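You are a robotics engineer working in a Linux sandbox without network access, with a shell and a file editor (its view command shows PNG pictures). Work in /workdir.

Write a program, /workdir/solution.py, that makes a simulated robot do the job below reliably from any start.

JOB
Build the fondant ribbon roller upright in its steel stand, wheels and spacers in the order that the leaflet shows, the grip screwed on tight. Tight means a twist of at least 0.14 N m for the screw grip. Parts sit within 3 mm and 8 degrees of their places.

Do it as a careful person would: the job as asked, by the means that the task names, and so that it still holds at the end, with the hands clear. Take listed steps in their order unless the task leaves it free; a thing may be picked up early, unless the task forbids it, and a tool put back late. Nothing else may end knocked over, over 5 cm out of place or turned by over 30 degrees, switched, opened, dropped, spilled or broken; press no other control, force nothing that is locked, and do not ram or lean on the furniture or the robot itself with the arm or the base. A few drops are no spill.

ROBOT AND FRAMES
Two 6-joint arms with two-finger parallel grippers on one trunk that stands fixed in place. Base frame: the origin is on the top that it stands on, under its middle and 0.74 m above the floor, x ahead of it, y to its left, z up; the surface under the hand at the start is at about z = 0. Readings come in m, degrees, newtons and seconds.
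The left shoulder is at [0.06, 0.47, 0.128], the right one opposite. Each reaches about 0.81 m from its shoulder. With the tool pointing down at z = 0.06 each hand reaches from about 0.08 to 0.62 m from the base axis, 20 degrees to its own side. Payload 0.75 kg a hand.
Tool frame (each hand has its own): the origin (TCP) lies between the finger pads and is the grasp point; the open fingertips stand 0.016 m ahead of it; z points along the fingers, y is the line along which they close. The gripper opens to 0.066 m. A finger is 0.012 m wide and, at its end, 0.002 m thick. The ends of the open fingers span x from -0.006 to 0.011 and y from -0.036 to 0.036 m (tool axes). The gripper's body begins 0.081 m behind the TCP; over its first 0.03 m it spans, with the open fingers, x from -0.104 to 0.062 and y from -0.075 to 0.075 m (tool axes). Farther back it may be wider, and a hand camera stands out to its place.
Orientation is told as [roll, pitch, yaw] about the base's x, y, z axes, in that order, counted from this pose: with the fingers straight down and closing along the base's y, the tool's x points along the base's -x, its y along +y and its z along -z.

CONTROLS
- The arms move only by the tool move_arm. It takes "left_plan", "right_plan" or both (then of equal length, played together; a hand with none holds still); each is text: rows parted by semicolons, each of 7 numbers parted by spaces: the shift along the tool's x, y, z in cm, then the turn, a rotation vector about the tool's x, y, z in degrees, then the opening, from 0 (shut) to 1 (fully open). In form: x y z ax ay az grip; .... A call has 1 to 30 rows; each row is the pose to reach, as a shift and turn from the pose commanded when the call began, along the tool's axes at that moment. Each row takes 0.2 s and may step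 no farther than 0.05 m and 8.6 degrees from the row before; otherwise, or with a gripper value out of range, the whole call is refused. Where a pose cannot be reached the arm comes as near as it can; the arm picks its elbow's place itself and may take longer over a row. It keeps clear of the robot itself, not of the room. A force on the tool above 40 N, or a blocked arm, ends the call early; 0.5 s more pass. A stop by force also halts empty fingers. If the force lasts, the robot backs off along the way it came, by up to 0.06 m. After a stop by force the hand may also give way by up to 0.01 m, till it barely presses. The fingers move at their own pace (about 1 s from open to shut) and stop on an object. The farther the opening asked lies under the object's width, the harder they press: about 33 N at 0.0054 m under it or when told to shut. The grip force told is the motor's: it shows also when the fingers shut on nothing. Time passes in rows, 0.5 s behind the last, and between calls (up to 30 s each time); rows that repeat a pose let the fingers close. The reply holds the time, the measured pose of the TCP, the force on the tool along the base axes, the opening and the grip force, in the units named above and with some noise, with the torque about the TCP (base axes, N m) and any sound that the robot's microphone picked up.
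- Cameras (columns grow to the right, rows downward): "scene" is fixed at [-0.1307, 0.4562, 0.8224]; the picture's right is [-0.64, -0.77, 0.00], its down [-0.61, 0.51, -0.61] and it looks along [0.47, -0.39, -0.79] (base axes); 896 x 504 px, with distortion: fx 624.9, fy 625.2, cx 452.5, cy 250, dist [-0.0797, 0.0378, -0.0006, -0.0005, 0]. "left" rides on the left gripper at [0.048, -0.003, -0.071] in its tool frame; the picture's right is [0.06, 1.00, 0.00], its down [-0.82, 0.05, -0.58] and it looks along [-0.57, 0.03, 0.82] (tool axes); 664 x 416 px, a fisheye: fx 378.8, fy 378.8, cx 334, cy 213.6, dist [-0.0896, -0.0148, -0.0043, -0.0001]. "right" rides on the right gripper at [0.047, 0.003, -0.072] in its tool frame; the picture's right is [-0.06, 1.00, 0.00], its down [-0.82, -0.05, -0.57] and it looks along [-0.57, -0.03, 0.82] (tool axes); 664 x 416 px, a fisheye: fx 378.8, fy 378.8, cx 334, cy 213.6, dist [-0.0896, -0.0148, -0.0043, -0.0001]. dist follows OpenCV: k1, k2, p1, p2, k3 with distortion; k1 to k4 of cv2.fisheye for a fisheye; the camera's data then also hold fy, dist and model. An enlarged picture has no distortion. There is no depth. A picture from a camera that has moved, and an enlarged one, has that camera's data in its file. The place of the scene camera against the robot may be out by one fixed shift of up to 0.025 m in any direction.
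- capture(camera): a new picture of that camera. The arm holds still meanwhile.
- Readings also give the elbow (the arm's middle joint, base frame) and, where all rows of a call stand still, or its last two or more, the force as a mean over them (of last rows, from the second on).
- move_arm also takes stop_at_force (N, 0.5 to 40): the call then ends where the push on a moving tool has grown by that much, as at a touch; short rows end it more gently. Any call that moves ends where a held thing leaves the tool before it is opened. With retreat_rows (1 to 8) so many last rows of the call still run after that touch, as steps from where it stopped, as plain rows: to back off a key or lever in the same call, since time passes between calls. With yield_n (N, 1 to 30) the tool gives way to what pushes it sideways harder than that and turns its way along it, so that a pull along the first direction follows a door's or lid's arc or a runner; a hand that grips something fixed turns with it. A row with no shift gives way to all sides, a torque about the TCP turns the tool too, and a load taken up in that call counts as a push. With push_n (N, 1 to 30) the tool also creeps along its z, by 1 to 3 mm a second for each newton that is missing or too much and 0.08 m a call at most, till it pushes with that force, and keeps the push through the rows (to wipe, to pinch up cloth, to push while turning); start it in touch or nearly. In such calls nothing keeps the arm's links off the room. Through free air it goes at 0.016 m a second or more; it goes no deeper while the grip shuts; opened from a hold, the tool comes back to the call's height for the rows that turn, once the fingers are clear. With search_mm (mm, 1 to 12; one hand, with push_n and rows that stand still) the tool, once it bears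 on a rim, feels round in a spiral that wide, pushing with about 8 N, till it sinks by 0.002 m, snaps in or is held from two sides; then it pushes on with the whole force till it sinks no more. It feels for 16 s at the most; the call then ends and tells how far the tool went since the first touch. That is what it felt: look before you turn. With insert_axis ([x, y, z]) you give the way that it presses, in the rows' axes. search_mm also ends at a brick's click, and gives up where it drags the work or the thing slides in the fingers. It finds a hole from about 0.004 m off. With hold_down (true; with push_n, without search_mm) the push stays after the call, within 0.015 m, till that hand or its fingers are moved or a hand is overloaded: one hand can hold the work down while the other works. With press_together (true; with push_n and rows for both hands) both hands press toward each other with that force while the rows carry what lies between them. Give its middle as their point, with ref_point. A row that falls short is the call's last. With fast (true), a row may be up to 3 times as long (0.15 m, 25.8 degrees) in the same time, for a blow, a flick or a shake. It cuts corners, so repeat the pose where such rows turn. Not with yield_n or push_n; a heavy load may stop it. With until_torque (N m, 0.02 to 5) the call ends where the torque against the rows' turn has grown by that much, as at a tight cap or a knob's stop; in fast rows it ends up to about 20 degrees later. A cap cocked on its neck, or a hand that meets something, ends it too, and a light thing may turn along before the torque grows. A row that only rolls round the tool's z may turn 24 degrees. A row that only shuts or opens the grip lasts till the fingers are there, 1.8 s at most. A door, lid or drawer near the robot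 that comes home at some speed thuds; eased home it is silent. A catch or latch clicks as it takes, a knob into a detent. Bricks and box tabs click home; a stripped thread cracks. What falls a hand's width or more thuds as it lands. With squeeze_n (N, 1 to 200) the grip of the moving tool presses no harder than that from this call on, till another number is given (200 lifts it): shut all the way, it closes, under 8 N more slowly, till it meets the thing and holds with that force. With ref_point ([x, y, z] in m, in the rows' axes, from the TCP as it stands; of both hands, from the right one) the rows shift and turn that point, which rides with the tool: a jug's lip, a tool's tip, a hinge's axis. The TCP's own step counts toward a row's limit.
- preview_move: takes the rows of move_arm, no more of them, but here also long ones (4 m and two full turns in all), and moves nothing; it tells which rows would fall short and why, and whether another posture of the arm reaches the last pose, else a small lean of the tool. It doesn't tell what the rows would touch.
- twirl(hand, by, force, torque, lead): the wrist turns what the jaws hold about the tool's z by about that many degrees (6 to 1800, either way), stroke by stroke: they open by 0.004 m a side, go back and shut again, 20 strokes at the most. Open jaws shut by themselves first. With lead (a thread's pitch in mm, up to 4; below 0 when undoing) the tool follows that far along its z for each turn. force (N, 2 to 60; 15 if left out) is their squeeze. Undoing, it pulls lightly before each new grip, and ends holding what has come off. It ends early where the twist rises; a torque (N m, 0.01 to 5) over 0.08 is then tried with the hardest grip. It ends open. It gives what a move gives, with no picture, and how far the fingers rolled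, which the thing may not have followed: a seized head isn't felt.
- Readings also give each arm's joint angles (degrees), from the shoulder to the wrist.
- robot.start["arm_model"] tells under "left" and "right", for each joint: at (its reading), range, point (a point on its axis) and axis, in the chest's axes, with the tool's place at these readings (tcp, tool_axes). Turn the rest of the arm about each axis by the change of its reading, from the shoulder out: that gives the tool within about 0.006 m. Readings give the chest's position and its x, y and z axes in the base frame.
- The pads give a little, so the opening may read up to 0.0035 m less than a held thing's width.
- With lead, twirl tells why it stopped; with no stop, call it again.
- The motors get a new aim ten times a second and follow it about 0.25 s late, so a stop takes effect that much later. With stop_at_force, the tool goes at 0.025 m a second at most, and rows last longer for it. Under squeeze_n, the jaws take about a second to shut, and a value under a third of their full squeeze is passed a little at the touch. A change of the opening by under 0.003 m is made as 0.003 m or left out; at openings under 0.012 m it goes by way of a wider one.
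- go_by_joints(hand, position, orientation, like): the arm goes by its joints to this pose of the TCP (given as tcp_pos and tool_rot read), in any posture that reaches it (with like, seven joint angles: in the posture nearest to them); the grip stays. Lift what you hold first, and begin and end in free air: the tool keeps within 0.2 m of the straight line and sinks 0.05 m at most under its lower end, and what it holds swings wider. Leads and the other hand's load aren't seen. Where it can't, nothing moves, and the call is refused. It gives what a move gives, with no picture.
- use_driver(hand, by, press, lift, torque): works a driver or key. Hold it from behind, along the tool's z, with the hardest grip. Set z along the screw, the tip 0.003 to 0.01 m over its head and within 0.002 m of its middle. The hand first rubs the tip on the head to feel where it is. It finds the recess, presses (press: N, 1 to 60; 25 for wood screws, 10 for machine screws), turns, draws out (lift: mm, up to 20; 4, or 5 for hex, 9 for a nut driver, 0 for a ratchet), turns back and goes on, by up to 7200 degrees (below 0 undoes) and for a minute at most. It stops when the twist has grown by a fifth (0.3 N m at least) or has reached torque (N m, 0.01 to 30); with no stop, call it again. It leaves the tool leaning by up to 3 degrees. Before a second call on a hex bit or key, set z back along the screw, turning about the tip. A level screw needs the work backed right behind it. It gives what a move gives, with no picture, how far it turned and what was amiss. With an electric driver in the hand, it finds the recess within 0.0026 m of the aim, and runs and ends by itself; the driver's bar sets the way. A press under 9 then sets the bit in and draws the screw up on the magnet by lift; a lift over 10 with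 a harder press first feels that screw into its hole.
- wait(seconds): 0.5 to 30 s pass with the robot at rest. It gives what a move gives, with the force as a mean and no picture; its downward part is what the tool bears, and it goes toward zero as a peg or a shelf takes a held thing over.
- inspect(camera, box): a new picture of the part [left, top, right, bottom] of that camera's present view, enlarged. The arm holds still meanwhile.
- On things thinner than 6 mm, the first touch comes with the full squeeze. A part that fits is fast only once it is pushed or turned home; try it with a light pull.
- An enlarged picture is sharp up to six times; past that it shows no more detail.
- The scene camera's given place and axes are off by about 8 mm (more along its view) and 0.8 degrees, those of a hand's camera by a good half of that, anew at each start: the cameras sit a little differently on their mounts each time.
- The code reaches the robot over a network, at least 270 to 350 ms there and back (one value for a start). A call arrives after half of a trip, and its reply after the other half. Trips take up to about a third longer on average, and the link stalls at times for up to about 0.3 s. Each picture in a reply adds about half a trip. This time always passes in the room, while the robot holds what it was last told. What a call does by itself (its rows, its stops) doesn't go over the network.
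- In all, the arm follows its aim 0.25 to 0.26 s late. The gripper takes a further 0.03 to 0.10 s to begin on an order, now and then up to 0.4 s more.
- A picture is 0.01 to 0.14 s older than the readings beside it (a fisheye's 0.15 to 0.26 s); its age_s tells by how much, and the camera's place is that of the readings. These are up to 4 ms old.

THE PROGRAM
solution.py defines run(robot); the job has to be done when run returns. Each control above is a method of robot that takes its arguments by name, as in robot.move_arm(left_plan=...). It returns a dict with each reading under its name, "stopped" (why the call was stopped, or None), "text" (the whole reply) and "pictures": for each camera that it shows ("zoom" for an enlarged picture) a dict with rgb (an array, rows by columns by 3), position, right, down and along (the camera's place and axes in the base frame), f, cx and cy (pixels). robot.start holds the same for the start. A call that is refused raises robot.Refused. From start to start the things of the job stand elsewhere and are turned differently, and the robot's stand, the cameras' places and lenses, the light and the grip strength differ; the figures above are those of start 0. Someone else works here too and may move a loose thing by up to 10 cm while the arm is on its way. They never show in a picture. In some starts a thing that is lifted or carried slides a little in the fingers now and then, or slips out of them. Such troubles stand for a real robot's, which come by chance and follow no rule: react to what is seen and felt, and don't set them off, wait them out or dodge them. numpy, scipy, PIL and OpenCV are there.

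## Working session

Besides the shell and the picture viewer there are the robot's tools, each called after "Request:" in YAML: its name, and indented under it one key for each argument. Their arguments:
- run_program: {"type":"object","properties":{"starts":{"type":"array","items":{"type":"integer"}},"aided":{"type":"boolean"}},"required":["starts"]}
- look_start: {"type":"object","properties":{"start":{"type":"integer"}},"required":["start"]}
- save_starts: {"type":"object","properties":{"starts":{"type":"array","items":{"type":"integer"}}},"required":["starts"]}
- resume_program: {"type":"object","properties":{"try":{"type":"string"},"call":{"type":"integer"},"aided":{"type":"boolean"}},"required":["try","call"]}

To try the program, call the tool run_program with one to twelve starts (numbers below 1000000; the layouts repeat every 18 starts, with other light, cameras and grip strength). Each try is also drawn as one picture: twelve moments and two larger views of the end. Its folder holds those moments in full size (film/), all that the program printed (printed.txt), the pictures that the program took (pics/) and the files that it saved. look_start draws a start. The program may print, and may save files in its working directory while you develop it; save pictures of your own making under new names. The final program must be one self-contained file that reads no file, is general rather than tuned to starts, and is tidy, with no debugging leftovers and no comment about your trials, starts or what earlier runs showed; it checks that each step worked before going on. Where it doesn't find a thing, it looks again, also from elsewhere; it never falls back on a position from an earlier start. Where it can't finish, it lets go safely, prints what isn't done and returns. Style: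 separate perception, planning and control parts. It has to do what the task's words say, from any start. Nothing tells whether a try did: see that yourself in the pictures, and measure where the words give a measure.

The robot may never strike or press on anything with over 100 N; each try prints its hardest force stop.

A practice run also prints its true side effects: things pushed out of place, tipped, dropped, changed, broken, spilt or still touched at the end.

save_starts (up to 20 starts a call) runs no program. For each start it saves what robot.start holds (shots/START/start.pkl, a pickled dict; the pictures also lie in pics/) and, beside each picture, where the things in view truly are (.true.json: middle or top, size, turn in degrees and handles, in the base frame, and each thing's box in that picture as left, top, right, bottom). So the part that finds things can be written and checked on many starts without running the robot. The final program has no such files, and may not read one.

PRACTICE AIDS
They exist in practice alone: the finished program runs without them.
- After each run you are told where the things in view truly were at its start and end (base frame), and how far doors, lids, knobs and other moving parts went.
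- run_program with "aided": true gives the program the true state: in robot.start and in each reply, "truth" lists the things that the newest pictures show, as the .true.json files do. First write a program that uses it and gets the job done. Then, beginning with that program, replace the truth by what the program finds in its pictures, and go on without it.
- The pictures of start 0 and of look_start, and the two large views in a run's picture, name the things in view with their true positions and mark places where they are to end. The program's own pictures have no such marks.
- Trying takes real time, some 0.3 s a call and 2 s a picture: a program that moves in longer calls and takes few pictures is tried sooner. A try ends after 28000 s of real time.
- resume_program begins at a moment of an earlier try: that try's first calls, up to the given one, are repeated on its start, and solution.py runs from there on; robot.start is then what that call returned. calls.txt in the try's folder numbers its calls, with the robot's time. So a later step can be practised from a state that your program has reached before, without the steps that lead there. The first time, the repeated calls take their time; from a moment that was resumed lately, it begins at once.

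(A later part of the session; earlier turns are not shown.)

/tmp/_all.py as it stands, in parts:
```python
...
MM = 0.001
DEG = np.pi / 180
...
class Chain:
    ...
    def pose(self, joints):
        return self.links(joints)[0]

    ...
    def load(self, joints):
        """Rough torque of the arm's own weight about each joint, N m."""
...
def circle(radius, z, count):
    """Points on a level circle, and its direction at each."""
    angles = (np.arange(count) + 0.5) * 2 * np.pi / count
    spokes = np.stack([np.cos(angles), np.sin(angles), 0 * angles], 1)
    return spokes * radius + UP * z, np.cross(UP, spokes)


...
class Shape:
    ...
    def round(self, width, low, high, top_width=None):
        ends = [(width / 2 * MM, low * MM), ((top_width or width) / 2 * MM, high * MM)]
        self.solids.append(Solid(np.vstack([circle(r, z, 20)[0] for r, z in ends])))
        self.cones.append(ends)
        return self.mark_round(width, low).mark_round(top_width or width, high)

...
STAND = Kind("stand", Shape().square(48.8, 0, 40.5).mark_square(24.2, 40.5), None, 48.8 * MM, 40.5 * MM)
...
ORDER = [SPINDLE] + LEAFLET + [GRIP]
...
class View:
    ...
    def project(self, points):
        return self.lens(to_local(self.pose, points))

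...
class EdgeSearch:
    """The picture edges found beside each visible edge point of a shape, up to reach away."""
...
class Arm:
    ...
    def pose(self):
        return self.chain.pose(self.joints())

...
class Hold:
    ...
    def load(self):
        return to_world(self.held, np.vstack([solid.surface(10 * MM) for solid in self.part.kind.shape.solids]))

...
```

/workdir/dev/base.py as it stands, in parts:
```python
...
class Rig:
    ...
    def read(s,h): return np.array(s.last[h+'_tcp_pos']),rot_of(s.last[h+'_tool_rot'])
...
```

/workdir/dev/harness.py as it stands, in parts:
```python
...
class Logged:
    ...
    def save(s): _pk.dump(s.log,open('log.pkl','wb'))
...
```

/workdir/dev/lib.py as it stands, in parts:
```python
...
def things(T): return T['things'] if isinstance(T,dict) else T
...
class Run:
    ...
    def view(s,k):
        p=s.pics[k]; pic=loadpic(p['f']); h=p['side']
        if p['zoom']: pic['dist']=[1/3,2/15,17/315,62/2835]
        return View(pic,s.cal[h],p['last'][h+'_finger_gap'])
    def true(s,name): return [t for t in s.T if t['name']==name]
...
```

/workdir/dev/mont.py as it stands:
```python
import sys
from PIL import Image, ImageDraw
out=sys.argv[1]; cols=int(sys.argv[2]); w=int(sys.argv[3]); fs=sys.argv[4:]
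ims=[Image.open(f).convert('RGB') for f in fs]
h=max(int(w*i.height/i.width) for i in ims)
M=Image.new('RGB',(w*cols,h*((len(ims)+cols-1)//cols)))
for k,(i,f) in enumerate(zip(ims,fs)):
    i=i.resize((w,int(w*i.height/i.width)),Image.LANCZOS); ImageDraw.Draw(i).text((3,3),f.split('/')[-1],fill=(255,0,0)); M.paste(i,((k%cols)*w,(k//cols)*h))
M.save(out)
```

```bash
cd /workdir; cat src/f_calib.py src/h_clutter.py src/e_rings.py
```

```text
# ----------------------------------------------------------------------------
# Perception: where the hands truly are
# ----------------------------------------------------------------------------


class Calibration:
    """How one arm differs from its readings: joint offsets, a shift of its base, a shift and a turn of its camera."""

    SPREAD = np.r_[np.array([1, 0.7, 0.7, 3, 2, 2]) * DEG, np.array([5, 3, 3, 4, 4, 8]) * MM, [0.4 * DEG] * 3]

    def __init__(self, read_chain, read_pose, picture):
        self.read_chain, self.mount = read_chain, inverse(read_pose) @ picture_pose(picture)
        self.gains = white_balance(picture["rgb"])
        self.chain = Chain(read_chain.shoulder)
        self.set_errors(np.zeros(len(self.SPREAD)))

    def set_errors(self, errors):
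        self.errors, self.offsets = errors, errors[:6]
        self.chain.shoulder = self.read_chain.shoulder + errors[6:9]
        self.true_mount = frame(errors[9:12]) @ self.mount @ frame(axes=rotation(errors[12:]))

    def tool(self, readings):
        """The tool's true pose at these joint readings."""
        return self.chain.pose(readings + self.offsets)


def spot_fingertips(views):
    """The pixels of the open fingertips' corners, from the mean of one camera's views."""
    view = copy.copy(views[-1])
    view.log_image, view.fingers = np.mean([each.log_image for each in views], 0), []
    fit = fit_shape(open_finger_edges(), view.tool, [view], freedom((4, 4, 7), (0.4, 0.4, 0.4), view.tool[:3, :3]))
    return view.project(to_world(fit.pose, np.vstack(both_fingers(FINGERTIP, FULL_GAP)))) if fit.support > 0.6 else None


class Landmark:
    """A ring on its peg, with the views and pixels at which it was seen."""

    def __init__(self, kind, place):
        self.kind, self.place, self.seen = kind, place, []


class Surveyor:
    """Calibrates both arms and locates the rings, by making all sightings of rings and fingertips agree."""

    PIXEL_NOISE = 0.3

    def __init__(self, calibrations):
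        self.calibrations, self.landmarks, self.views, self.fingertips = calibrations, [], [], {}

    def add(self, view):
        self.views.append(view)
        tips = spot_fingertips([each for each in self.views if each.calibration is view.calibration])
        first = view.calibration not in self.fingertips
        if tips is not None:
            self.fingertips[view.calibration] = (view, tips)
        if first:
            self.adjust()
        sightings = spot_rings(view, PEG_SEAT)
        places = [view.at_height(sighting.pixel, PEG_SEAT) for sighting in sightings]
        shift = self.common_shift(sightings, places)
        for sighting, place in zip(sightings, places):
            landmark = self.nearest(sighting.kind, place + shift, 0.025)
            if landmark is None:
                landmark = Landmark(sighting.kind, place + shift)
                self.landmarks.append(landmark)
            landmark.seen.append((view, sighting.pixel))
        self.adjust()

    def nearest(self, kind, place, within):
        near = [mark for mark in self.landmarks if mark.kind is kind and length(mark.place - place) < within]
        return min(near, key=lambda mark: length(mark.place - place), default=None)

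    def common_shift(self, sightings, places):
        """The shift that lays most of a view's rings onto known ones; a small one is preferred."""
        def agreement(shift):
            hits = sum(self.nearest(s.kind, place + shift, 0.015) is not None for s, place in zip(sightings, places))
            return hits - length(shift) / 0.06

        shifts = [mark.place - place for s, place in zip(sightings, places) for mark in self.landmarks if mark.kind is s.kind]
        return max([np.zeros(3)] + shifts, key=agreement)

    def adjust(self):
        """Finds the arms' errors and the landmarks' places that explain the sightings best."""
        split = len(Calibration.SPREAD) * len(self.calibrations)
        groups = [[(k, view, pixel) for k, mark in enumerate(self.landmarks) for view, pixel in mark.seen
                   if view.calibration is calibration] for calibration in self.calibrations]
        groups = [(views[0], np.array(marks), np.array([view.joints for view in views]), np.array(pixels))
                  for marks, views, pixels in (zip(*group) for group in groups if group)]
        corners = np.vstack(both_fingers(FINGERTIP, FULL_GAP))

        def residuals(values):
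            for calibration, share in zip(self.calibrations, np.split(values[:split], len(self.calibrations))):
                calibration.set_errors(share * Calibration.SPREAD)
            places = np.c_[values[split:].reshape(-1, 2) * MM, np.full(len(self.landmarks), PEG_SEAT)]
            misses = [view.lens(to_local(view.calibration.true_mount, corners)) - tips for view, tips in self.fingertips.values()]
            for view, marks, joints, pixels in groups:
                cameras = view.calibration.tool(joints) @ view.calibration.true_mount
                misses.append(view.lens(np.einsum("ni,nij->nj", places[marks] - cameras[:, :3, 3], cameras[:, :3, :3])) - pixels)
            misses = np.vstack(misses + [np.zeros((1, 2))]) / self.PIXEL_NOISE
            return np.r_[(misses / (1 + np.sum(misses**2, 1, keepdims=True) / 2)**0.25).ravel(), values[:split]]

        start = np.concatenate([c.errors / c.SPREAD for c in self.calibrations] + [mark.place[:2] / MM for mark in self.landmarks])
        values = least_squares(residuals, start, method="lm", max_nfev=30 * len(start), ftol=1e-5).x
        residuals(values)
        for mark, place in zip(self.landmarks, values[split:].reshape(-1, 2)):
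            mark.place = np.r_[place * MM, PEG_SEAT]
        for view in self.views:
            view.place()

    def rings(self):
        """For each kind, as many of the best confirmed landmarks as the leaflet needs, or fewer."""
        def agreeing(mark):
            return sum(length(view.project(mark.place) - pixel) < 1.5 for view, pixel in mark.seen)

        marks = sorted((mark for mark in self.landmarks if agreeing(mark) >= 3), key=agreeing, reverse=True)
        return [mark for kind in RINGS for mark in [mark for mark in marks if mark.kind is kind][:LEAFLET.count(kind)]]


# ----------------------------------------------------------------------------
# Perception: everything else on the top, as a cloud of points
# ----------------------------------------------------------------------------


class DepthMap:
    """Depths from two views that were taken a short sidestep apart."""

    FOCAL, HALF = 330.0, np.array([440, 260])

    def __init__(self, first, second):
        if np.dot(second.eye - first.eye, first.pose[:3, 0]) < 0:
            first, second = second, first
        right, base = unit(second.eye - first.eye), length(second.eye - first.eye)
        along = unit(np.cross(right, first.pose[:3, 1]))
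        self.pose = frame(first.eye, np.c_[right, np.cross(along, right), along])
        columns, rows = np.meshgrid(*(np.arange(-half, half) / self.FOCAL for half in self.HALF))
        rays = np.stack([columns, rows, np.ones_like(rows)], -1) @ self.pose[:3, :3].T
        images = [view.sample(cv2.GaussianBlur(view.rgb, (0, 0), 0.8), view.eye + rays) for view in (first, second)]
        clear = [view.sample(view.clear_mask, view.eye + rays, cv2.INTER_NEAREST) > 0 for view in (first, second)]
        matcher = cv2.StereoSGBM_create(0, 144, 5, P1=400, P2=2400, disp12MaxDiff=1, preFilterCap=31, uniquenessRatio=10,
                                        speckleWindowSize=80, speckleRange=1, mode=cv2.STEREO_SGBM_MODE_SGBM_3WAY)
        shift = matcher.compute(*(np.pad(image, ((0, 0), (144, 0), (0, 0))) for image in images))[:, 144:] / 16
        partner = np.clip(np.arange(shift.shape[1]) - np.rint(shift).astype(int), 0, shift.shape[1] - 1)
        grey = cv2.cvtColor(images[0], cv2.COLOR_RGB2GRAY).astype(np.float32)
        texture = cv2.blur(np.abs(cv2.Sobel(grey, -1, 1, 0)) / 8, (3, 3)) > 1.5 + 0.004 * grey
        good = clear[0] & np.take_along_axis(clear[1], partner, 1) & (shift > 15)
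        self.depth = np.where(good, self.FOCAL * base / np.maximum(shift, 1), np.nan)
        self.points = (first.eye + rays * self.depth[..., None])[good & texture]

    def beyond(self, points):
        """How far the nearest surface seen round each point lies behind it; NaN where none was seen."""
        local = to_local(self.pose, points)
        pixels = np.rint(local[:, :2] / np.maximum(local[:, 2:], 1e-6) * self.FOCAL + self.HALF)
        inside = np.all((pixels >= 0) & (pixels < 2 * self.HALF), 1)
        columns, rows = (pixels * inside[:, None]).astype(int).T
        nearest = cv2.erode(np.nan_to_num(self.depth, nan=9).astype(np.float32), np.ones((7, 7), np.uint8))[rows, columns]
        return np.where(inside & (nearest < 9), nearest - local[:, 2], np.nan)


def find_clutter(pairs):
    """Points above the top on which the depth maps agree, without those of the arms themselves."""
    maps = [DepthMap(*pair) for pair in pairs]
    points = np.vstack([each.points for each in maps])
    points = points[np.all((points > np.r_[WORK_AREA[0] - 0.1, 6 * MM]) & (points < np.r_[WORK_AREA[1] + 0.1, 0.26]), 1)]
    for shoulder in {tuple(view.calibration.read_chain.shoulder[:2]) for view, _ in pairs}:
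        points = points[(length(points[:, :2] - shoulder) > 0.17) | (points[:, 2] < 0.12)]
    points = points[np.unique(np.floor(points / (4 * MM)), axis=0, return_index=True)[1]]
    gaps = np.array([each.beyond(points) for each in maps])
    agreeing, denying = (np.abs(gaps) < 0.012).sum(0), (gaps > 0.012).sum(0)
    points = points[(agreeing > denying) & ((agreeing > 1) | (points[:, 2] > 0.03))]
    return points[cKDTree(points).query_ball_point(points, 9 * MM, return_length=True) > 5]
# ----------------------------------------------------------------------------
# Perception: finding the rings
# ----------------------------------------------------------------------------

WORK_AREA = np.array([[-0.15, -0.55], [0.70, 0.55]])  # corners of the part of the top that is searched


def level_grid(low, high, z, step):
    x, y = np.meshgrid(np.arange(low[0], high[0], step), np.arange(low[1], high[1], step), indexing="ij")
    return np.stack([x, y, np.full_like(x, z)], -1)


def peaks(score, apart, least):
    """Indices of the local maxima of a map, best first."""
    found = np.argwhere((score == ndimage.maximum_filter(score, apart)) & (score > least))
    return [tuple(index) for index in found[np.argsort(-score[tuple(found.T)])]]


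def band_mean(image, inner, outer, twist=None):
    """Mean over a ring-shaped band (radii in pixels) round each pixel, weighted by twist(2 x bearing)."""
    span = np.arange(-int(outer) - 1, int(outer) + 2)
    radius = np.hypot(span[:, None], span)
    band = np.clip(radius - inner + 0.5, 0, 1) * np.clip(outer - radius + 0.5, 0, 1)
    weight = 1 if twist is None else twist(2 * np.arctan2(span, span[:, None]))
    return cv2.filter2D(image, -1, (band * weight / band.sum()).astype(np.float32))


class PlanView:
    """A view redrawn as if from straight above, one pixel a millimetre, true at one height."""

    def __init__(self, view, z):
        radius = 1.2 * (view.eye[2] - z)
        low, high = (np.rint((np.clip(view.eye[:2] + reach, *WORK_AREA) - WORK_AREA[0]) / MM).astype(int) for reach in (-radius, radius))
        self.window = slice(low[0], high[0]), slice(low[1], high[1])
        self.points = level_grid(*WORK_AREA, z, MM)[self.window]
        self.rgb = view.sample(view.rgb, self.points)
        self.valid = view.sample(view.clear_mask, self.points, cv2.INTER_NEAREST).astype(np.float32)
        self.valid *= length(self.points[..., :2] - view.eye[:2]) < radius
        image = cv2.GaussianBlur(np.log(self.rgb.astype(np.float32) + 25), (0, 0), 0.7)
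        dx, dy = np.gradient(image, axis=(0, 1))
        xx, yy, xy = (dx * dx).mean(-1), (dy * dy).mean(-1), (dx * dy).mean(-1)
        self.lean = [self.valid * part / (xx + yy + 0.03**2) for part in (xx - yy, 2 * xy)]

    def roundness(self, radius):
        """How well edges run round each pixel at this radius in mm, up to 1."""
        return sum(band_mean(lean, radius - 1.2, radius + 1.2, twist) for lean, twist in zip(self.lean, (np.cos, np.sin)))


Sighting = namedtuple("Sighting", "kind pixel")  # pixel: where the middle of the ring's underside appears


def spot_rings(view, seat):
    """The rings in a view that lie flat at about the height seat."""
    plan = PlanView(view, seat + 5 * MM)
    hole, guesses = plan.roundness(BORE / 2), []
    for kind in RINGS:
        radius = kind.width / 2 / MM * (view.eye[2] - seat - 5 * MM) / (view.eye[2] - seat - kind.height)
        colour = tint(plan.rgb, kind.hue) * plan.valid
        rim = plan.roundness(radius) if kind.hue is None else 1 - band_mean(colour, radius + 2, radius + 5)
        score = np.clip(hole, 0, 1) * np.clip(rim, 0, 1) * band_mean(colour, 9, radius - 3)**3
        for index in peaks(score, 21, 0.27):
            guesses.append((score[index], kind, view.at_height(view.project(plan.points[index]), seat + kind.height)))
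    sightings, taken = [], []
    for _, kind, top in sorted(guesses, key=lambda guess: -guess[0])[:24]:
        if all(length(top - other) > 0.025 for other in taken):
            fit = fit_shape(kind.shape, frame(top - UP * kind.height), [view], freedom((1.5, 1.5, 0)))
            if fit.support > 0.3 and fit.count > 50:
                taken.append(top)
                sightings.append(Sighting(kind, view.project(fit.pose[:3, 3])))
    return sightings
```

Request:
save_starts:
  starts: [44,52]

```text
shots/44: start.pkl, pics/000_scene.true.json, pics/000_right.true.json, pics/000_left.true.json
shots/52: start.pkl, pics/000_scene.true.json, pics/000_right.true.json, pics/000_left.true.json
```

```bash
cd /workdir; free -m; nproc; cat /sys/fs/cgroup/memory.max /sys/fs/cgroup/memory.peak /sys/fs/cgroup/memory.events 2>/dev/null; ls runs/010_start44/pics | head -60 | tr '\n' ' '; cat runs/010_start44/printed.txt | head
```

```text
               total        used        free      shared  buff/cache   available
Mem:            3984         402        3358          13         447        3582
Swap:              0           0           0
2
000_left.json 000_left.png 000_right.json 000_right.png 000_scene.json 000_scene.png 008_left.json 008_left.png 010_left.json 010_left.png 015_right.json 015_right.png 017_right.json 017_right.png 020_right.json 020_right.png 022_right.json 022_right.png 025_right.json 025_right.png 027_right.json 027_right.png 030_right.json 030_right.png 032_right.json 032_right.png 035_right.json 035_right.png 037_right.json 037_right.png 040_right.json 040_right.png 042_right.json 042_right.png 046_left.json 046_left.png 049_left.json 049_left.png 052_left.json 052_left.png 054_left.json 054_left.png 057_left.json 057_left.png 059_left.json 059_left.png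 062_left.json 062_left.png 064_left.json 064_left.png 067_left.json 067_left.png 069_left.json 069_left.png 
```

```bash
cd /workdir; python dev/mont.py /tmp/m.png 6 300 runs/010_start36/tr_00{1,2,3,4,5,6}.jpg runs/010_start39/tr_00{1,2,3,4,5,6}.jpg runs/010_start50/tr_00{1,2,3,4,5,6}.jpg  runs/010_start38/tr_00{1,2,3,4,5,6}.jpg; for s in 39 50 38; do grep -v "rate\|stop c" runs/010_start$s/trace.txt | cut -c1-150 | sed -n 3,11p; done
```

```text
 take #1 c56 spindl lk 0.91 sup 0.64/259 moved [-0.7 -0.2  0. ] [ 0.   0.  -7.8] arm=left tilt=0.0 rest=False
 shut  miss=[ 0.5 -0.3  2.2] gap=0.0105
 hand #2 c65 spindl lk 0.92 sup 0.62/204 moved [0.  1.1 0.4] [ 0.5  0.2 -2.7] 
 hand #3 c66 spindl lk 1.17 sup 0.74/139 moved [0.1 0.4 0.4] [ 0.2  0.1 -2.5] 
 stand #4 c66 stand lk 0.76 sup 0.76/116 moved [-0.4  0.   0. ] [0.  0.  0.2] 
 hand #5 c68 spindl lk 1.15 sup 0.71/204 moved [-0.2 -0.5 -0.5] [-0.3 -0.  -0.4] 
 over  miss=[0.5 0.1 0.3] turn=[ 0.1 -0.3 -0.2]
 hand #6 c73 spindl lk 1.21 sup 0.73/194 moved [-1.7 -0.1  0.3] [-0.   0.8 -2.8] 
 in  miss=[-1.2  0.3 30.7] stopped=None
 take #1 c56 spindl lk 0.76 sup 0.49/258 moved [-0.6 -0.6  0. ] [0.  0.  4.1] arm=left tilt=0.0 rest=False
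 shut  miss=[-0.4 -0.4  0.6] gap=0.0109
 hand #2 c63 spindl lk 1.01 sup 0.63/197 moved [0.1 0.  0.5] [ 0.4 -0.2  9. ] 
 hand #3 c64 spindl lk 1.24 sup 0.74/124 moved [ 0.3 -0.5 -0. ] [-0.4 -0.  -2.9] 
 stand #4 c64 stand lk 0.69 sup 0.69/116 moved [-0.3  0.8  0. ] [0.  0.  0.5] 
 hand #5 c66 spindl lk 0.94 sup 0.58/198 moved [-0.3  0.8 -0.2] [0.6 0.  2.5] 
 over  miss=[-1.  -1.9  0.1] turn=[-0.7  0.3 -0.1]
 hand #6 c73 spindl lk 1.06 sup 0.63/185 moved [-0.6  0.6  0.4] [ 0.1  0.3 -4.3] 
 in  miss=[-2.5 -0.3 31.2] stopped=None
 take #1 c56 spindl lk 0.68 sup 0.46/255 moved [ 0.2 -0.4  0. ] [0.  0.  4.8] arm=left tilt=0.0 rest=False
 shut  miss=[0.1 0.3 0.2] gap=0.0108
 hand #2 c62 spindl lk 0.67 sup 0.46/196 moved [ 0.1 -1.5  0.8] [-0.8  0.2 -0.4] 
 hand #3 c63 spindl lk 0.89 sup 0.53/125 moved [ 1.2 -1.1  1. ] [-1.2 -0.8  5.4] 
 stand #4 c63 stand lk 0.68 sup 0.68/128 moved [0.2 1.4 0. ] [0. 0. 1.] 
 hand #5 c65 spindl lk 0.77 sup 0.55/201 moved [-1.2  1.8 -0. ] [1.9 0.8 7. ] 
 over  miss=[ 0.9  0.1 -2.5] turn=[-0.2 -0.1 -0.1]
 hand #6 c72 spindl lk 0.78 sup 0.47/193 moved [ 0.7  0.3 -1.2] [-1.7 -0.8  8.4] 
 in  miss=[-0.4  1.4 32.9] stopped=None
```

View /tmp/m.png

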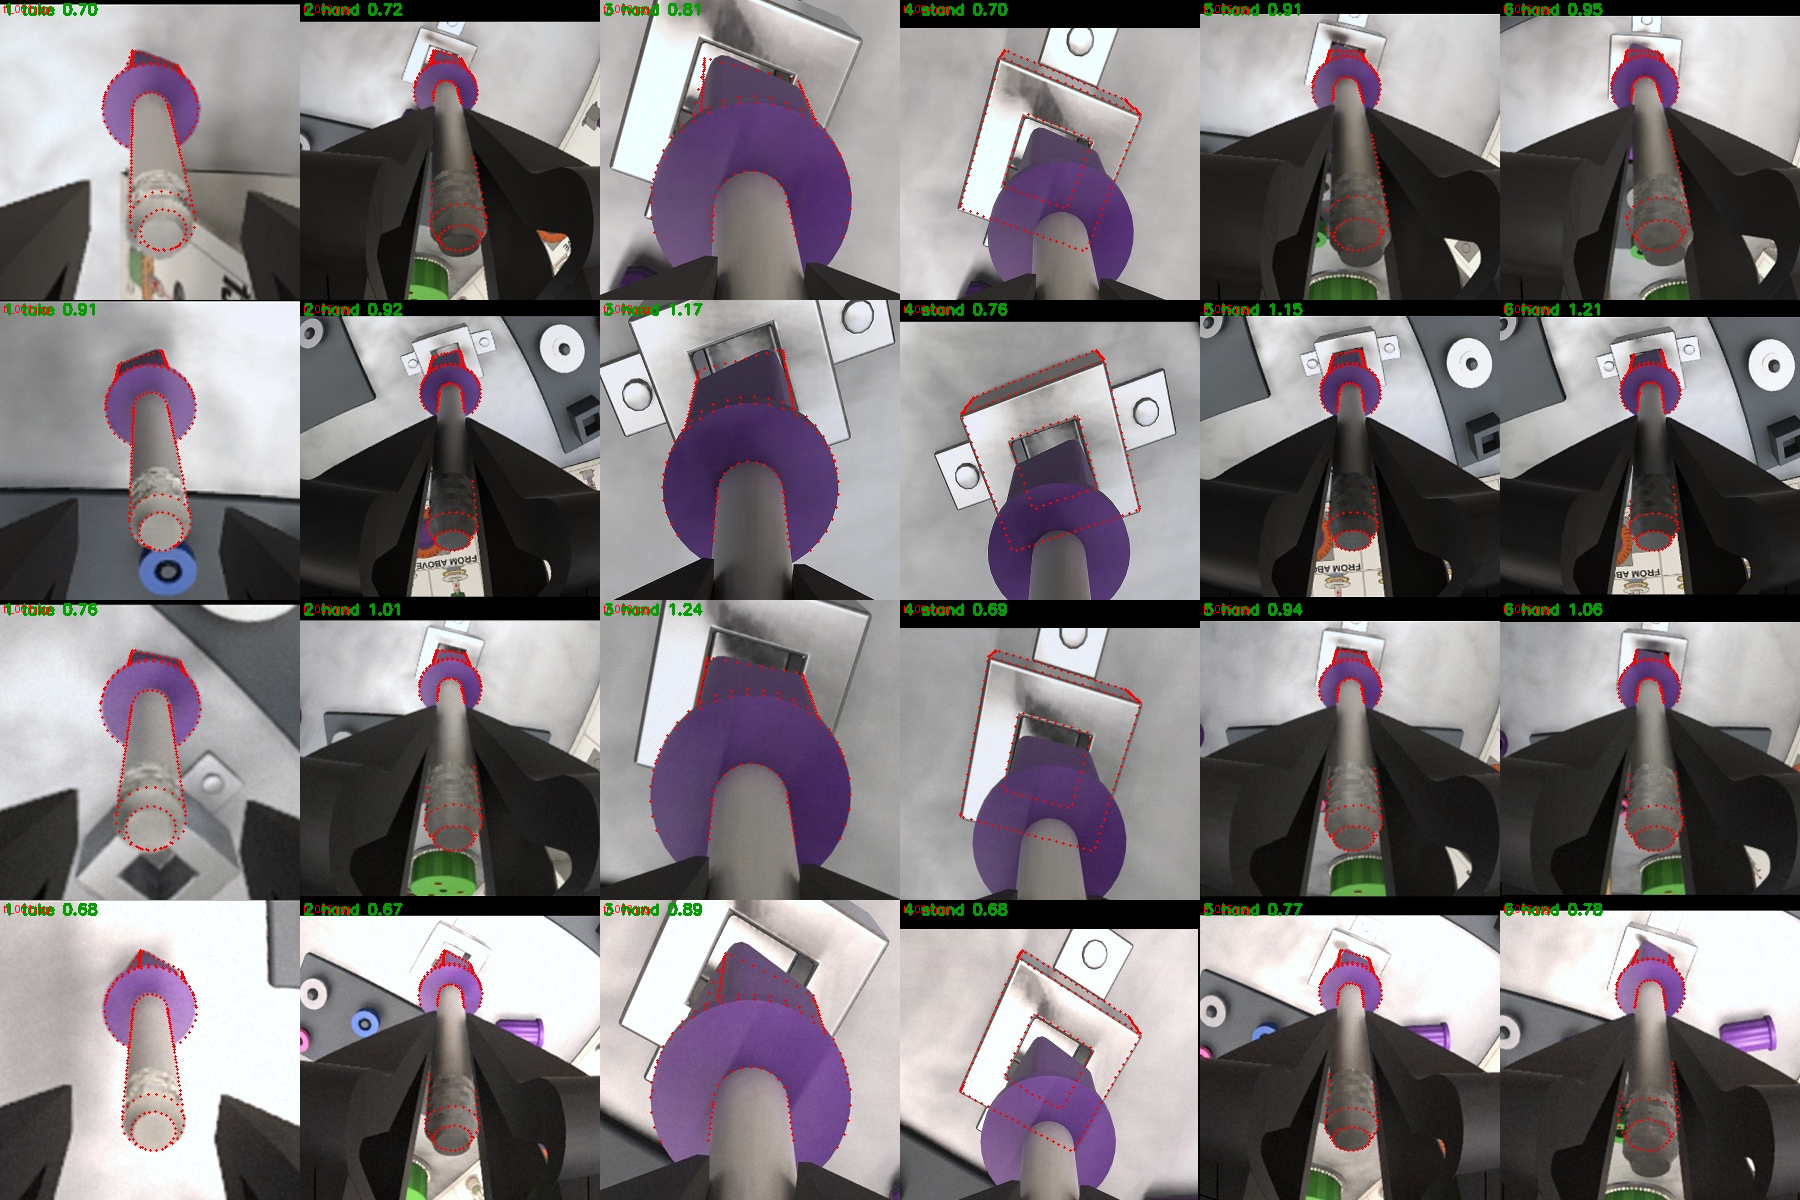

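```bash
cd /workdir; ls runs/010_start36/pics/*zoom*.png runs/010_start39/pics/*zoom*.png | head -3; python - <<'E'
from PIL import Image
import glob,numpy as np
ims=[]
for s in (36,39,38,42,53):
    f=sorted(glob.glob(f'/workdir/runs/010_start{s}/pics/*zoom*.png'))
    for g in f[:1]+f[3:4]:
        i=Image.open(g).convert('RGB'); print(g,i.size); a=np.array(i)/255.; ims.append(Image.fromarray(np.uint8(a**.6*255)).resize((560,int(560*i.height/i.width))))
M=Image.new('RGB',(560*3,640*2))
for k,i in enumerate(ims[:6]): M.paste(i,(k%3*560,k//3*640))
M.save('/tmp/m.png')
E
```

```text
runs/010_start36/pics/087_zoom.png
runs/010_start36/pics/098_zoom.png
runs/010_start36/pics/110_zoom.png
/workdir/runs/010_start36/pics/087_zoom.png (664, 664)
/workdir/runs/010_start36/pics/194_zoom.png (664, 664)
/workdir/runs/010_start39/pics/083_zoom.png (664, 664)
/workdir/runs/010_start39/pics/199_zoom.png (664, 664)
/workdir/runs/010_start38/pics/080_zoom.png (664, 664)
/workdir/runs/010_start38/pics/191_zoom.png (664, 664)
/workdir/runs/010_start42/pics/088_zoom.png (664, 664)
/workdir/runs/010_start53/pics/082_zoom.png (664, 664)
```

View /tmp/m.png

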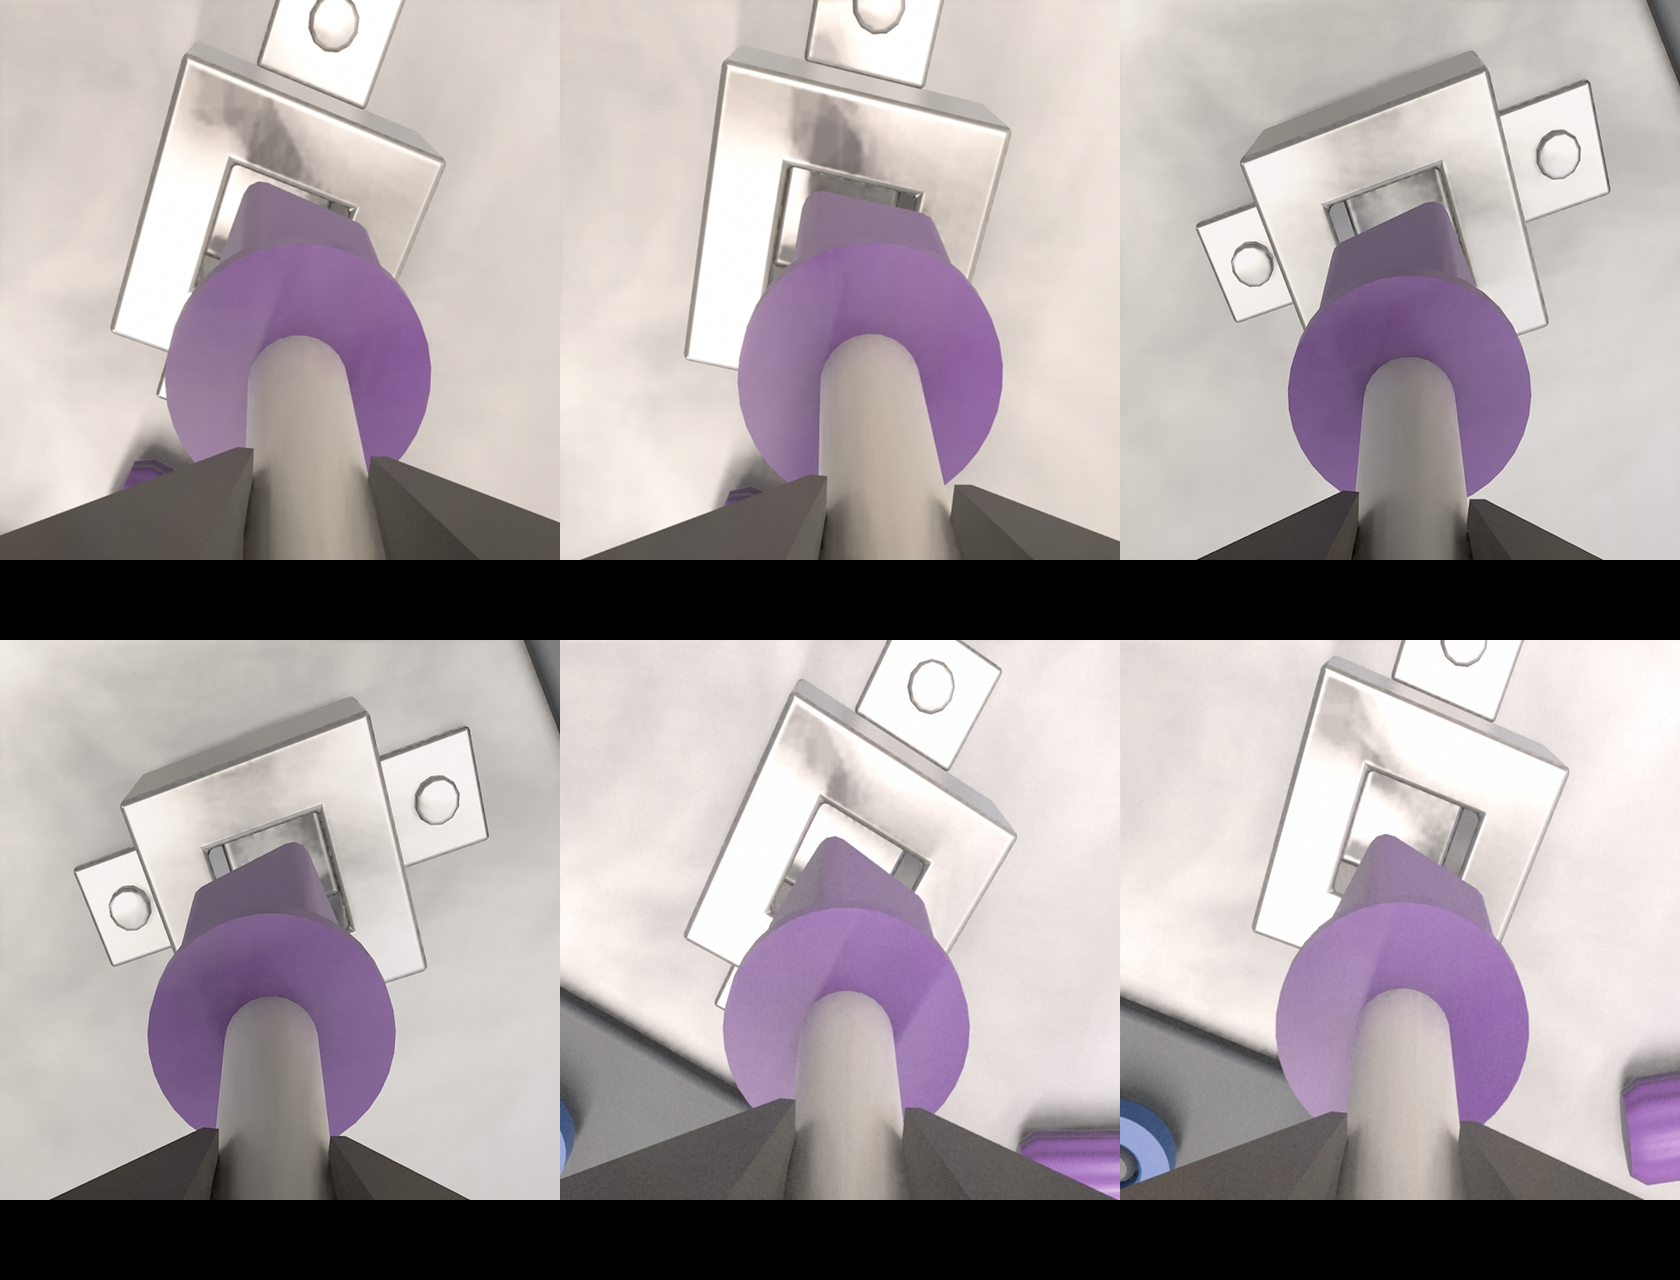

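```bash
cd /workdir; export OMP_NUM_THREADS=1 OPENBLAS_NUM_THREADS=1; cat >> dev/lib.py <<'E'
KINDS={k.name:k for k in ORDER+[STAND]}
def notes(run,tags=None):
    R=Run(run); byi={p['i']:k for k,p in enumerate(R.pics)}; k=None; truth=[]
    for i,(n,kw,d) in enumerate(R.L):
        if i in byi: k=byi[i]; truth=things(d.get('truth',[]))
        if n=='note' and (tags is None or kw['tag'] in tags):
            def mk(k=k,kw=kw):
                v=R.view(k); v.tool=kw['tool']; v.pose=kw['cam']; v.eye=v.pose[:3,3]; return v
            yield dict(kw,view=mk,truth=truth,zoom=R.pics[k]['zoom'],f=R.pics[k]['f'],run=R)
def overlay(view,shape,pose,others=(),size=300,text='',least=45):
    P=view.project(EdgeSearch(shape,pose,[view],.002,others).points); P=P if len(P) else view.project(pose[:3,3])[None]
    c=(P.min(0)+P.max(0))/2; r=max((P.max(0)-P.min(0)).max()*.65,least); h=size/2; k=h/r
    im=cv2.warpAffine(view.rgb,np.array([[k,0,h-k*c[0]],[0,k,h-k*c[1]]]),(size,size),flags=cv2.INTER_CUBIC)
    for u,v in (P-c)*k+h: cv2.circle(im,(int(round(u)),int(round(v))),1,(255,0,0),-1)
    cv2.putText(im,text,(3,14),0,.5,(0,160,0),2); return im
R10=[f'010_start{s}' for s in (36,38,39,42,43,46,50,51,53)]
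E
cat > dev/t31.py <<'E'
exec(open('/workdir/dev/lib.py').read())
for n in list(notes('010_start36',['hand']))[:3]:
    print(n['zoom'],[t for t in n['truth'] if t['name'] in('spindle','stand','steel stand')], [t['name'] for t in n['truth']])
E
python dev/t31.py
```

```text
False [] ['roller spindle', 'washer', 'edge wheel', 'narrow spacer', 'stitch wheel', 'medium spacer', 'stitch wheel', 'narrow spacer', 'edge wheel', 'wide spacer', 'wavy wheel', 'washer', 'screw grip', 'wheel peg board', 'spacer peg board', 'pinstriped tier']
True [] ['roller spindle', 'washer', 'edge wheel', 'narrow spacer', 'stitch wheel', 'medium spacer', 'stitch wheel', 'narrow spacer', 'edge wheel', 'wide spacer', 'wavy wheel', 'washer', 'screw grip', 'wheel peg board', 'spacer peg board', 'pinstriped tier']
False [] ['roller spindle', 'washer', 'edge wheel', 'narrow spacer', 'stitch wheel', 'medium spacer', 'stitch wheel', 'narrow spacer', 'edge wheel', 'wide spacer', 'wavy wheel', 'washer', 'screw grip', 'wheel peg board', 'spacer peg board', 'pinstriped tier']
```

```bash
cd /workdir; export OMP_NUM_THREADS=1 OPENBLAS_NUM_THREADS=1; cat > dev/t31.py <<'E'
exec(open('/workdir/dev/lib.py').read())
n=list(notes('010_start36',['hand']))[1]
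print(n['truth'][0]); print(n['run'].T[0]); print([t for t in n['run'].T if 'stand' in t['name']]); print(n['truth'][12])
print([t for t in json.load(open('/workdir/shots/8/pics/000_scene.true.json')) if 'spindle' in str(t)][:1] if 0 else '')
E
python dev/t31.py; grep -i "stand" truths.txt | head -3 | cut -c1-400
```

```text
{'name': 'roller spindle', 'centre': [0.299, 0.073, 0.139], 'size': [0.032, 0.032, 0.154], 'yaw': 178.0, 'tilt': 0, 'foot_top_z': [0.062, 0.217]}
{'name': 'roller spindle', 'centre': [0.469, 0.339, 0.077], 'size': [0.032, 0.032, 0.154], 'yaw': 161.0, 'tilt': 0, 'foot_top_z': [0.0, 0.154]}
[]
{'name': 'screw grip', 'centre': [0.306, -0.006, 0.015], 'size': [0.032, 0.032, 0.048], 'yaw': -103.0, 'tilt': 93, 'foot_top_z': [-0.009, 0.039]}
```

```bash
cd /workdir; export OMP_NUM_THREADS=1 OPENBLAS_NUM_THREADS=1; cat > dev/t31.py <<'E'
exec(open('/workdir/dev/lib.py').read())
for r in R10:
    N=list(notes(r)); sp=lambda n:[t for t in n['truth'] if 'spindle' in t['name']][0]
    fin=[sp(n) for n in N if n['tag']=='built' and n['kind']=='spindle']
    print(r,'final',fin and (fin[0]['centre'],fin[0]['yaw'],fin[0]['tilt']))
    for i,n in enumerate(N):
        if n['tag']=='stand':
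            y=np.arctan2(n['pose'][1,0],n['pose'][0,0])/DEG; a,b=N[i+1],N[i+2]
            f=lambda y:round((y+45)%90-45,1); yaw=lambda n:f(np.arctan2(n['pose'][1,0],n['pose'][0,0])/DEG)
            print('  stand',f(y),n['pose'][:2,3]/MM,'| above: est',yaw(a),'true',f(sp(a)['yaw']),sp(a)['tilt'],'| after',np.array(sp(b)['centre'])/MM,f(sp(b)['yaw']),sp(b)['tilt'])
E
python dev/t31.py
```

```text
010_start36 final []
  stand -0.0 [298.8   69.55] | above: est 9.5 true -9.0 1 | after [298.  72. 118.] -19.0 4
  stand -0.3 [298.8   69.34] | above: est 0.9 true -20.0 1 | after [299.  74. 119.] -21.0 1
  stand -0.2 [298.7   69.67] | above: est -1.9 true -20.0 1 | after [297.  71. 117.] -17.0 0
  stand -0.2 [298.66  69.58] | above: est -6.4 true -17.0 2 | after [297.  72. 118.] -9.0 1
  stand -0.1 [298.84  69.23] | above: est 4.8 true -5.0 1 | after [298.  71. 116.] -8.0 1
  stand -0.1 [298.68  69.49] | above: est -3.3 true -9.0 1 | after [298.  72. 115.] -4.0 1
  stand -0.0 [298.84  69.66] | above: est -0.5 true -10.0 1 | after [298.  72. 116.] -7.0 1
010_start38 final []
  stand 1.0 [349.93  72.7 ] | above: est 8.2 true -10.0 2 | after [346.  73. 120.] -16.0 2
  stand -0.1 [350.37  72.55] | above: est 3.0 true -25.0 0 | after [346.  72. 119.] -28.0 3
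  stand 0.2 [349.95  72.7 ] | above: est 5.1 true -21.0 1 | after [346.  72. 119.] -25.0 0
  stand 0.2 [349.71  72.53] | above: est -0.0 true -26.0 1 | after [347.  71. 117.] -25.0 1
  stand -0.0 [350.21  72.55] | above: est 2.8 true -23.0 1 | after [346.  72. 120.] -26.0 0
  stand -0.0 [349.95  72.56] | above: est -1.4 true -20.0 0 | after [347.  73. 119.] -18.0 1
  stand -0.2 [350.45  72.65] | above: est 1.6 true -5.0 0 | after [347.  72. 118.] -5.0 1
010_start39 final []
  stand 0.2 [345.    73.14] | above: est -0.0 true 11.0 1 | after [347.  71. 116.] 10.0 0
  stand 0.1 [344.99  73.24] | above: est -1.9 true 10.0 1 | after [346.  74. 118.] 12.0 1
  stand 0.2 [345.13  73.43] | above: est 1.3 true 13.0 1 | after [347.  72. 117.] 12.0 1
  stand 0.0 [344.87  72.91] | above: est 4.4 true 21.0 1 | after [347.  71. 116.] 16.0 1
  stand 0.1 [344.94  72.94] | above: est 1.1 true 16.0 2 | after [346.  72. 119.] 13.0 0
  stand 0.2 [345.14  72.87] | above: est 2.9 true 12.0 0 | after [347.  71. 115.] 8.0 0
  stand 0.1 [344.94  73.11] | above: est -2.7 true 11.0 0 | after [347.  71. 118.] 13.0 0
010_start42 final ([0.298, 0.12, 0.085], 90.0, 0)
  stand -0.1 [296.38 120.38] | above: est -0.2 true -3.0 1 | after [299. 120.  91.] -3.0 1
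010_start43 final ([0.348, 0.12, 0.085], 2.0, 0)
  stand -0.4 [353.64 116.91] | above: est -1.6 true 3.0 1 | after [347. 120.  87.] 3.0 1
010_start46 final ([0.298, 0.12, 0.085], 91.0, 0)
  stand 0.4 [293.63 122.06] | above: est 0.2 true 2.0 1 | after [298. 120.  88.] 2.0 0
010_start50 final []
  stand -0.1 [351.49 117.58] | above: est 2.5 true -3.0 0 | after [347. 121. 117.] -6.0 1
  stand -0.5 [352.06 118.12] | above: est 5.7 true -5.0 0 | after [348. 122. 117.] -11.0 1
  stand -0.5 [352.09 118.01] | above: est 2.7 true -4.0 0 | after [347. 125. 118.] -7.0 2
  stand -0.0 [350.72 116.86] | above: est -5.6 true 2.0 1 | after [347. 122. 117.] 7.0 1
  stand -0.1 [350.92 117.45] | above: est -0.8 true 7.0 1 | after [346. 122. 117.] 7.0 0
  stand -0.1 [350.97 117.55] | above: est -6.3 true 3.0 1 | after [347. 122. 117.] 7.0 1
  stand -0.0 [350.92 117.36] | above: est 1.1 true 27.0 5 | after [348. 122. 120.] 25.0 5
010_start51 final ([0.298, 0.02, 0.085], 90.0, 0)
  stand -0.7 [297.45  16.  ] | above: est -0.2 true 0.0 1 | after [299.  19.  88.] 0.0 1
010_start53 final ([0.298, 0.07, 0.085], 90.0, 0)
  stand 0.5 [297.46  72.93] | above: est -4.3 true 1.0 1 | after [297.  70. 115.] 3.0 1
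  stand 0.3 [297.65  73.26] | above: est -1.1 true 4.0 1 | after [297.  71. 114.] 2.0 1
  stand 0.3 [297.56  73.18] | above: est -0.8 true 4.0 0 | after [297.  70.  89.] 3.0 1
```

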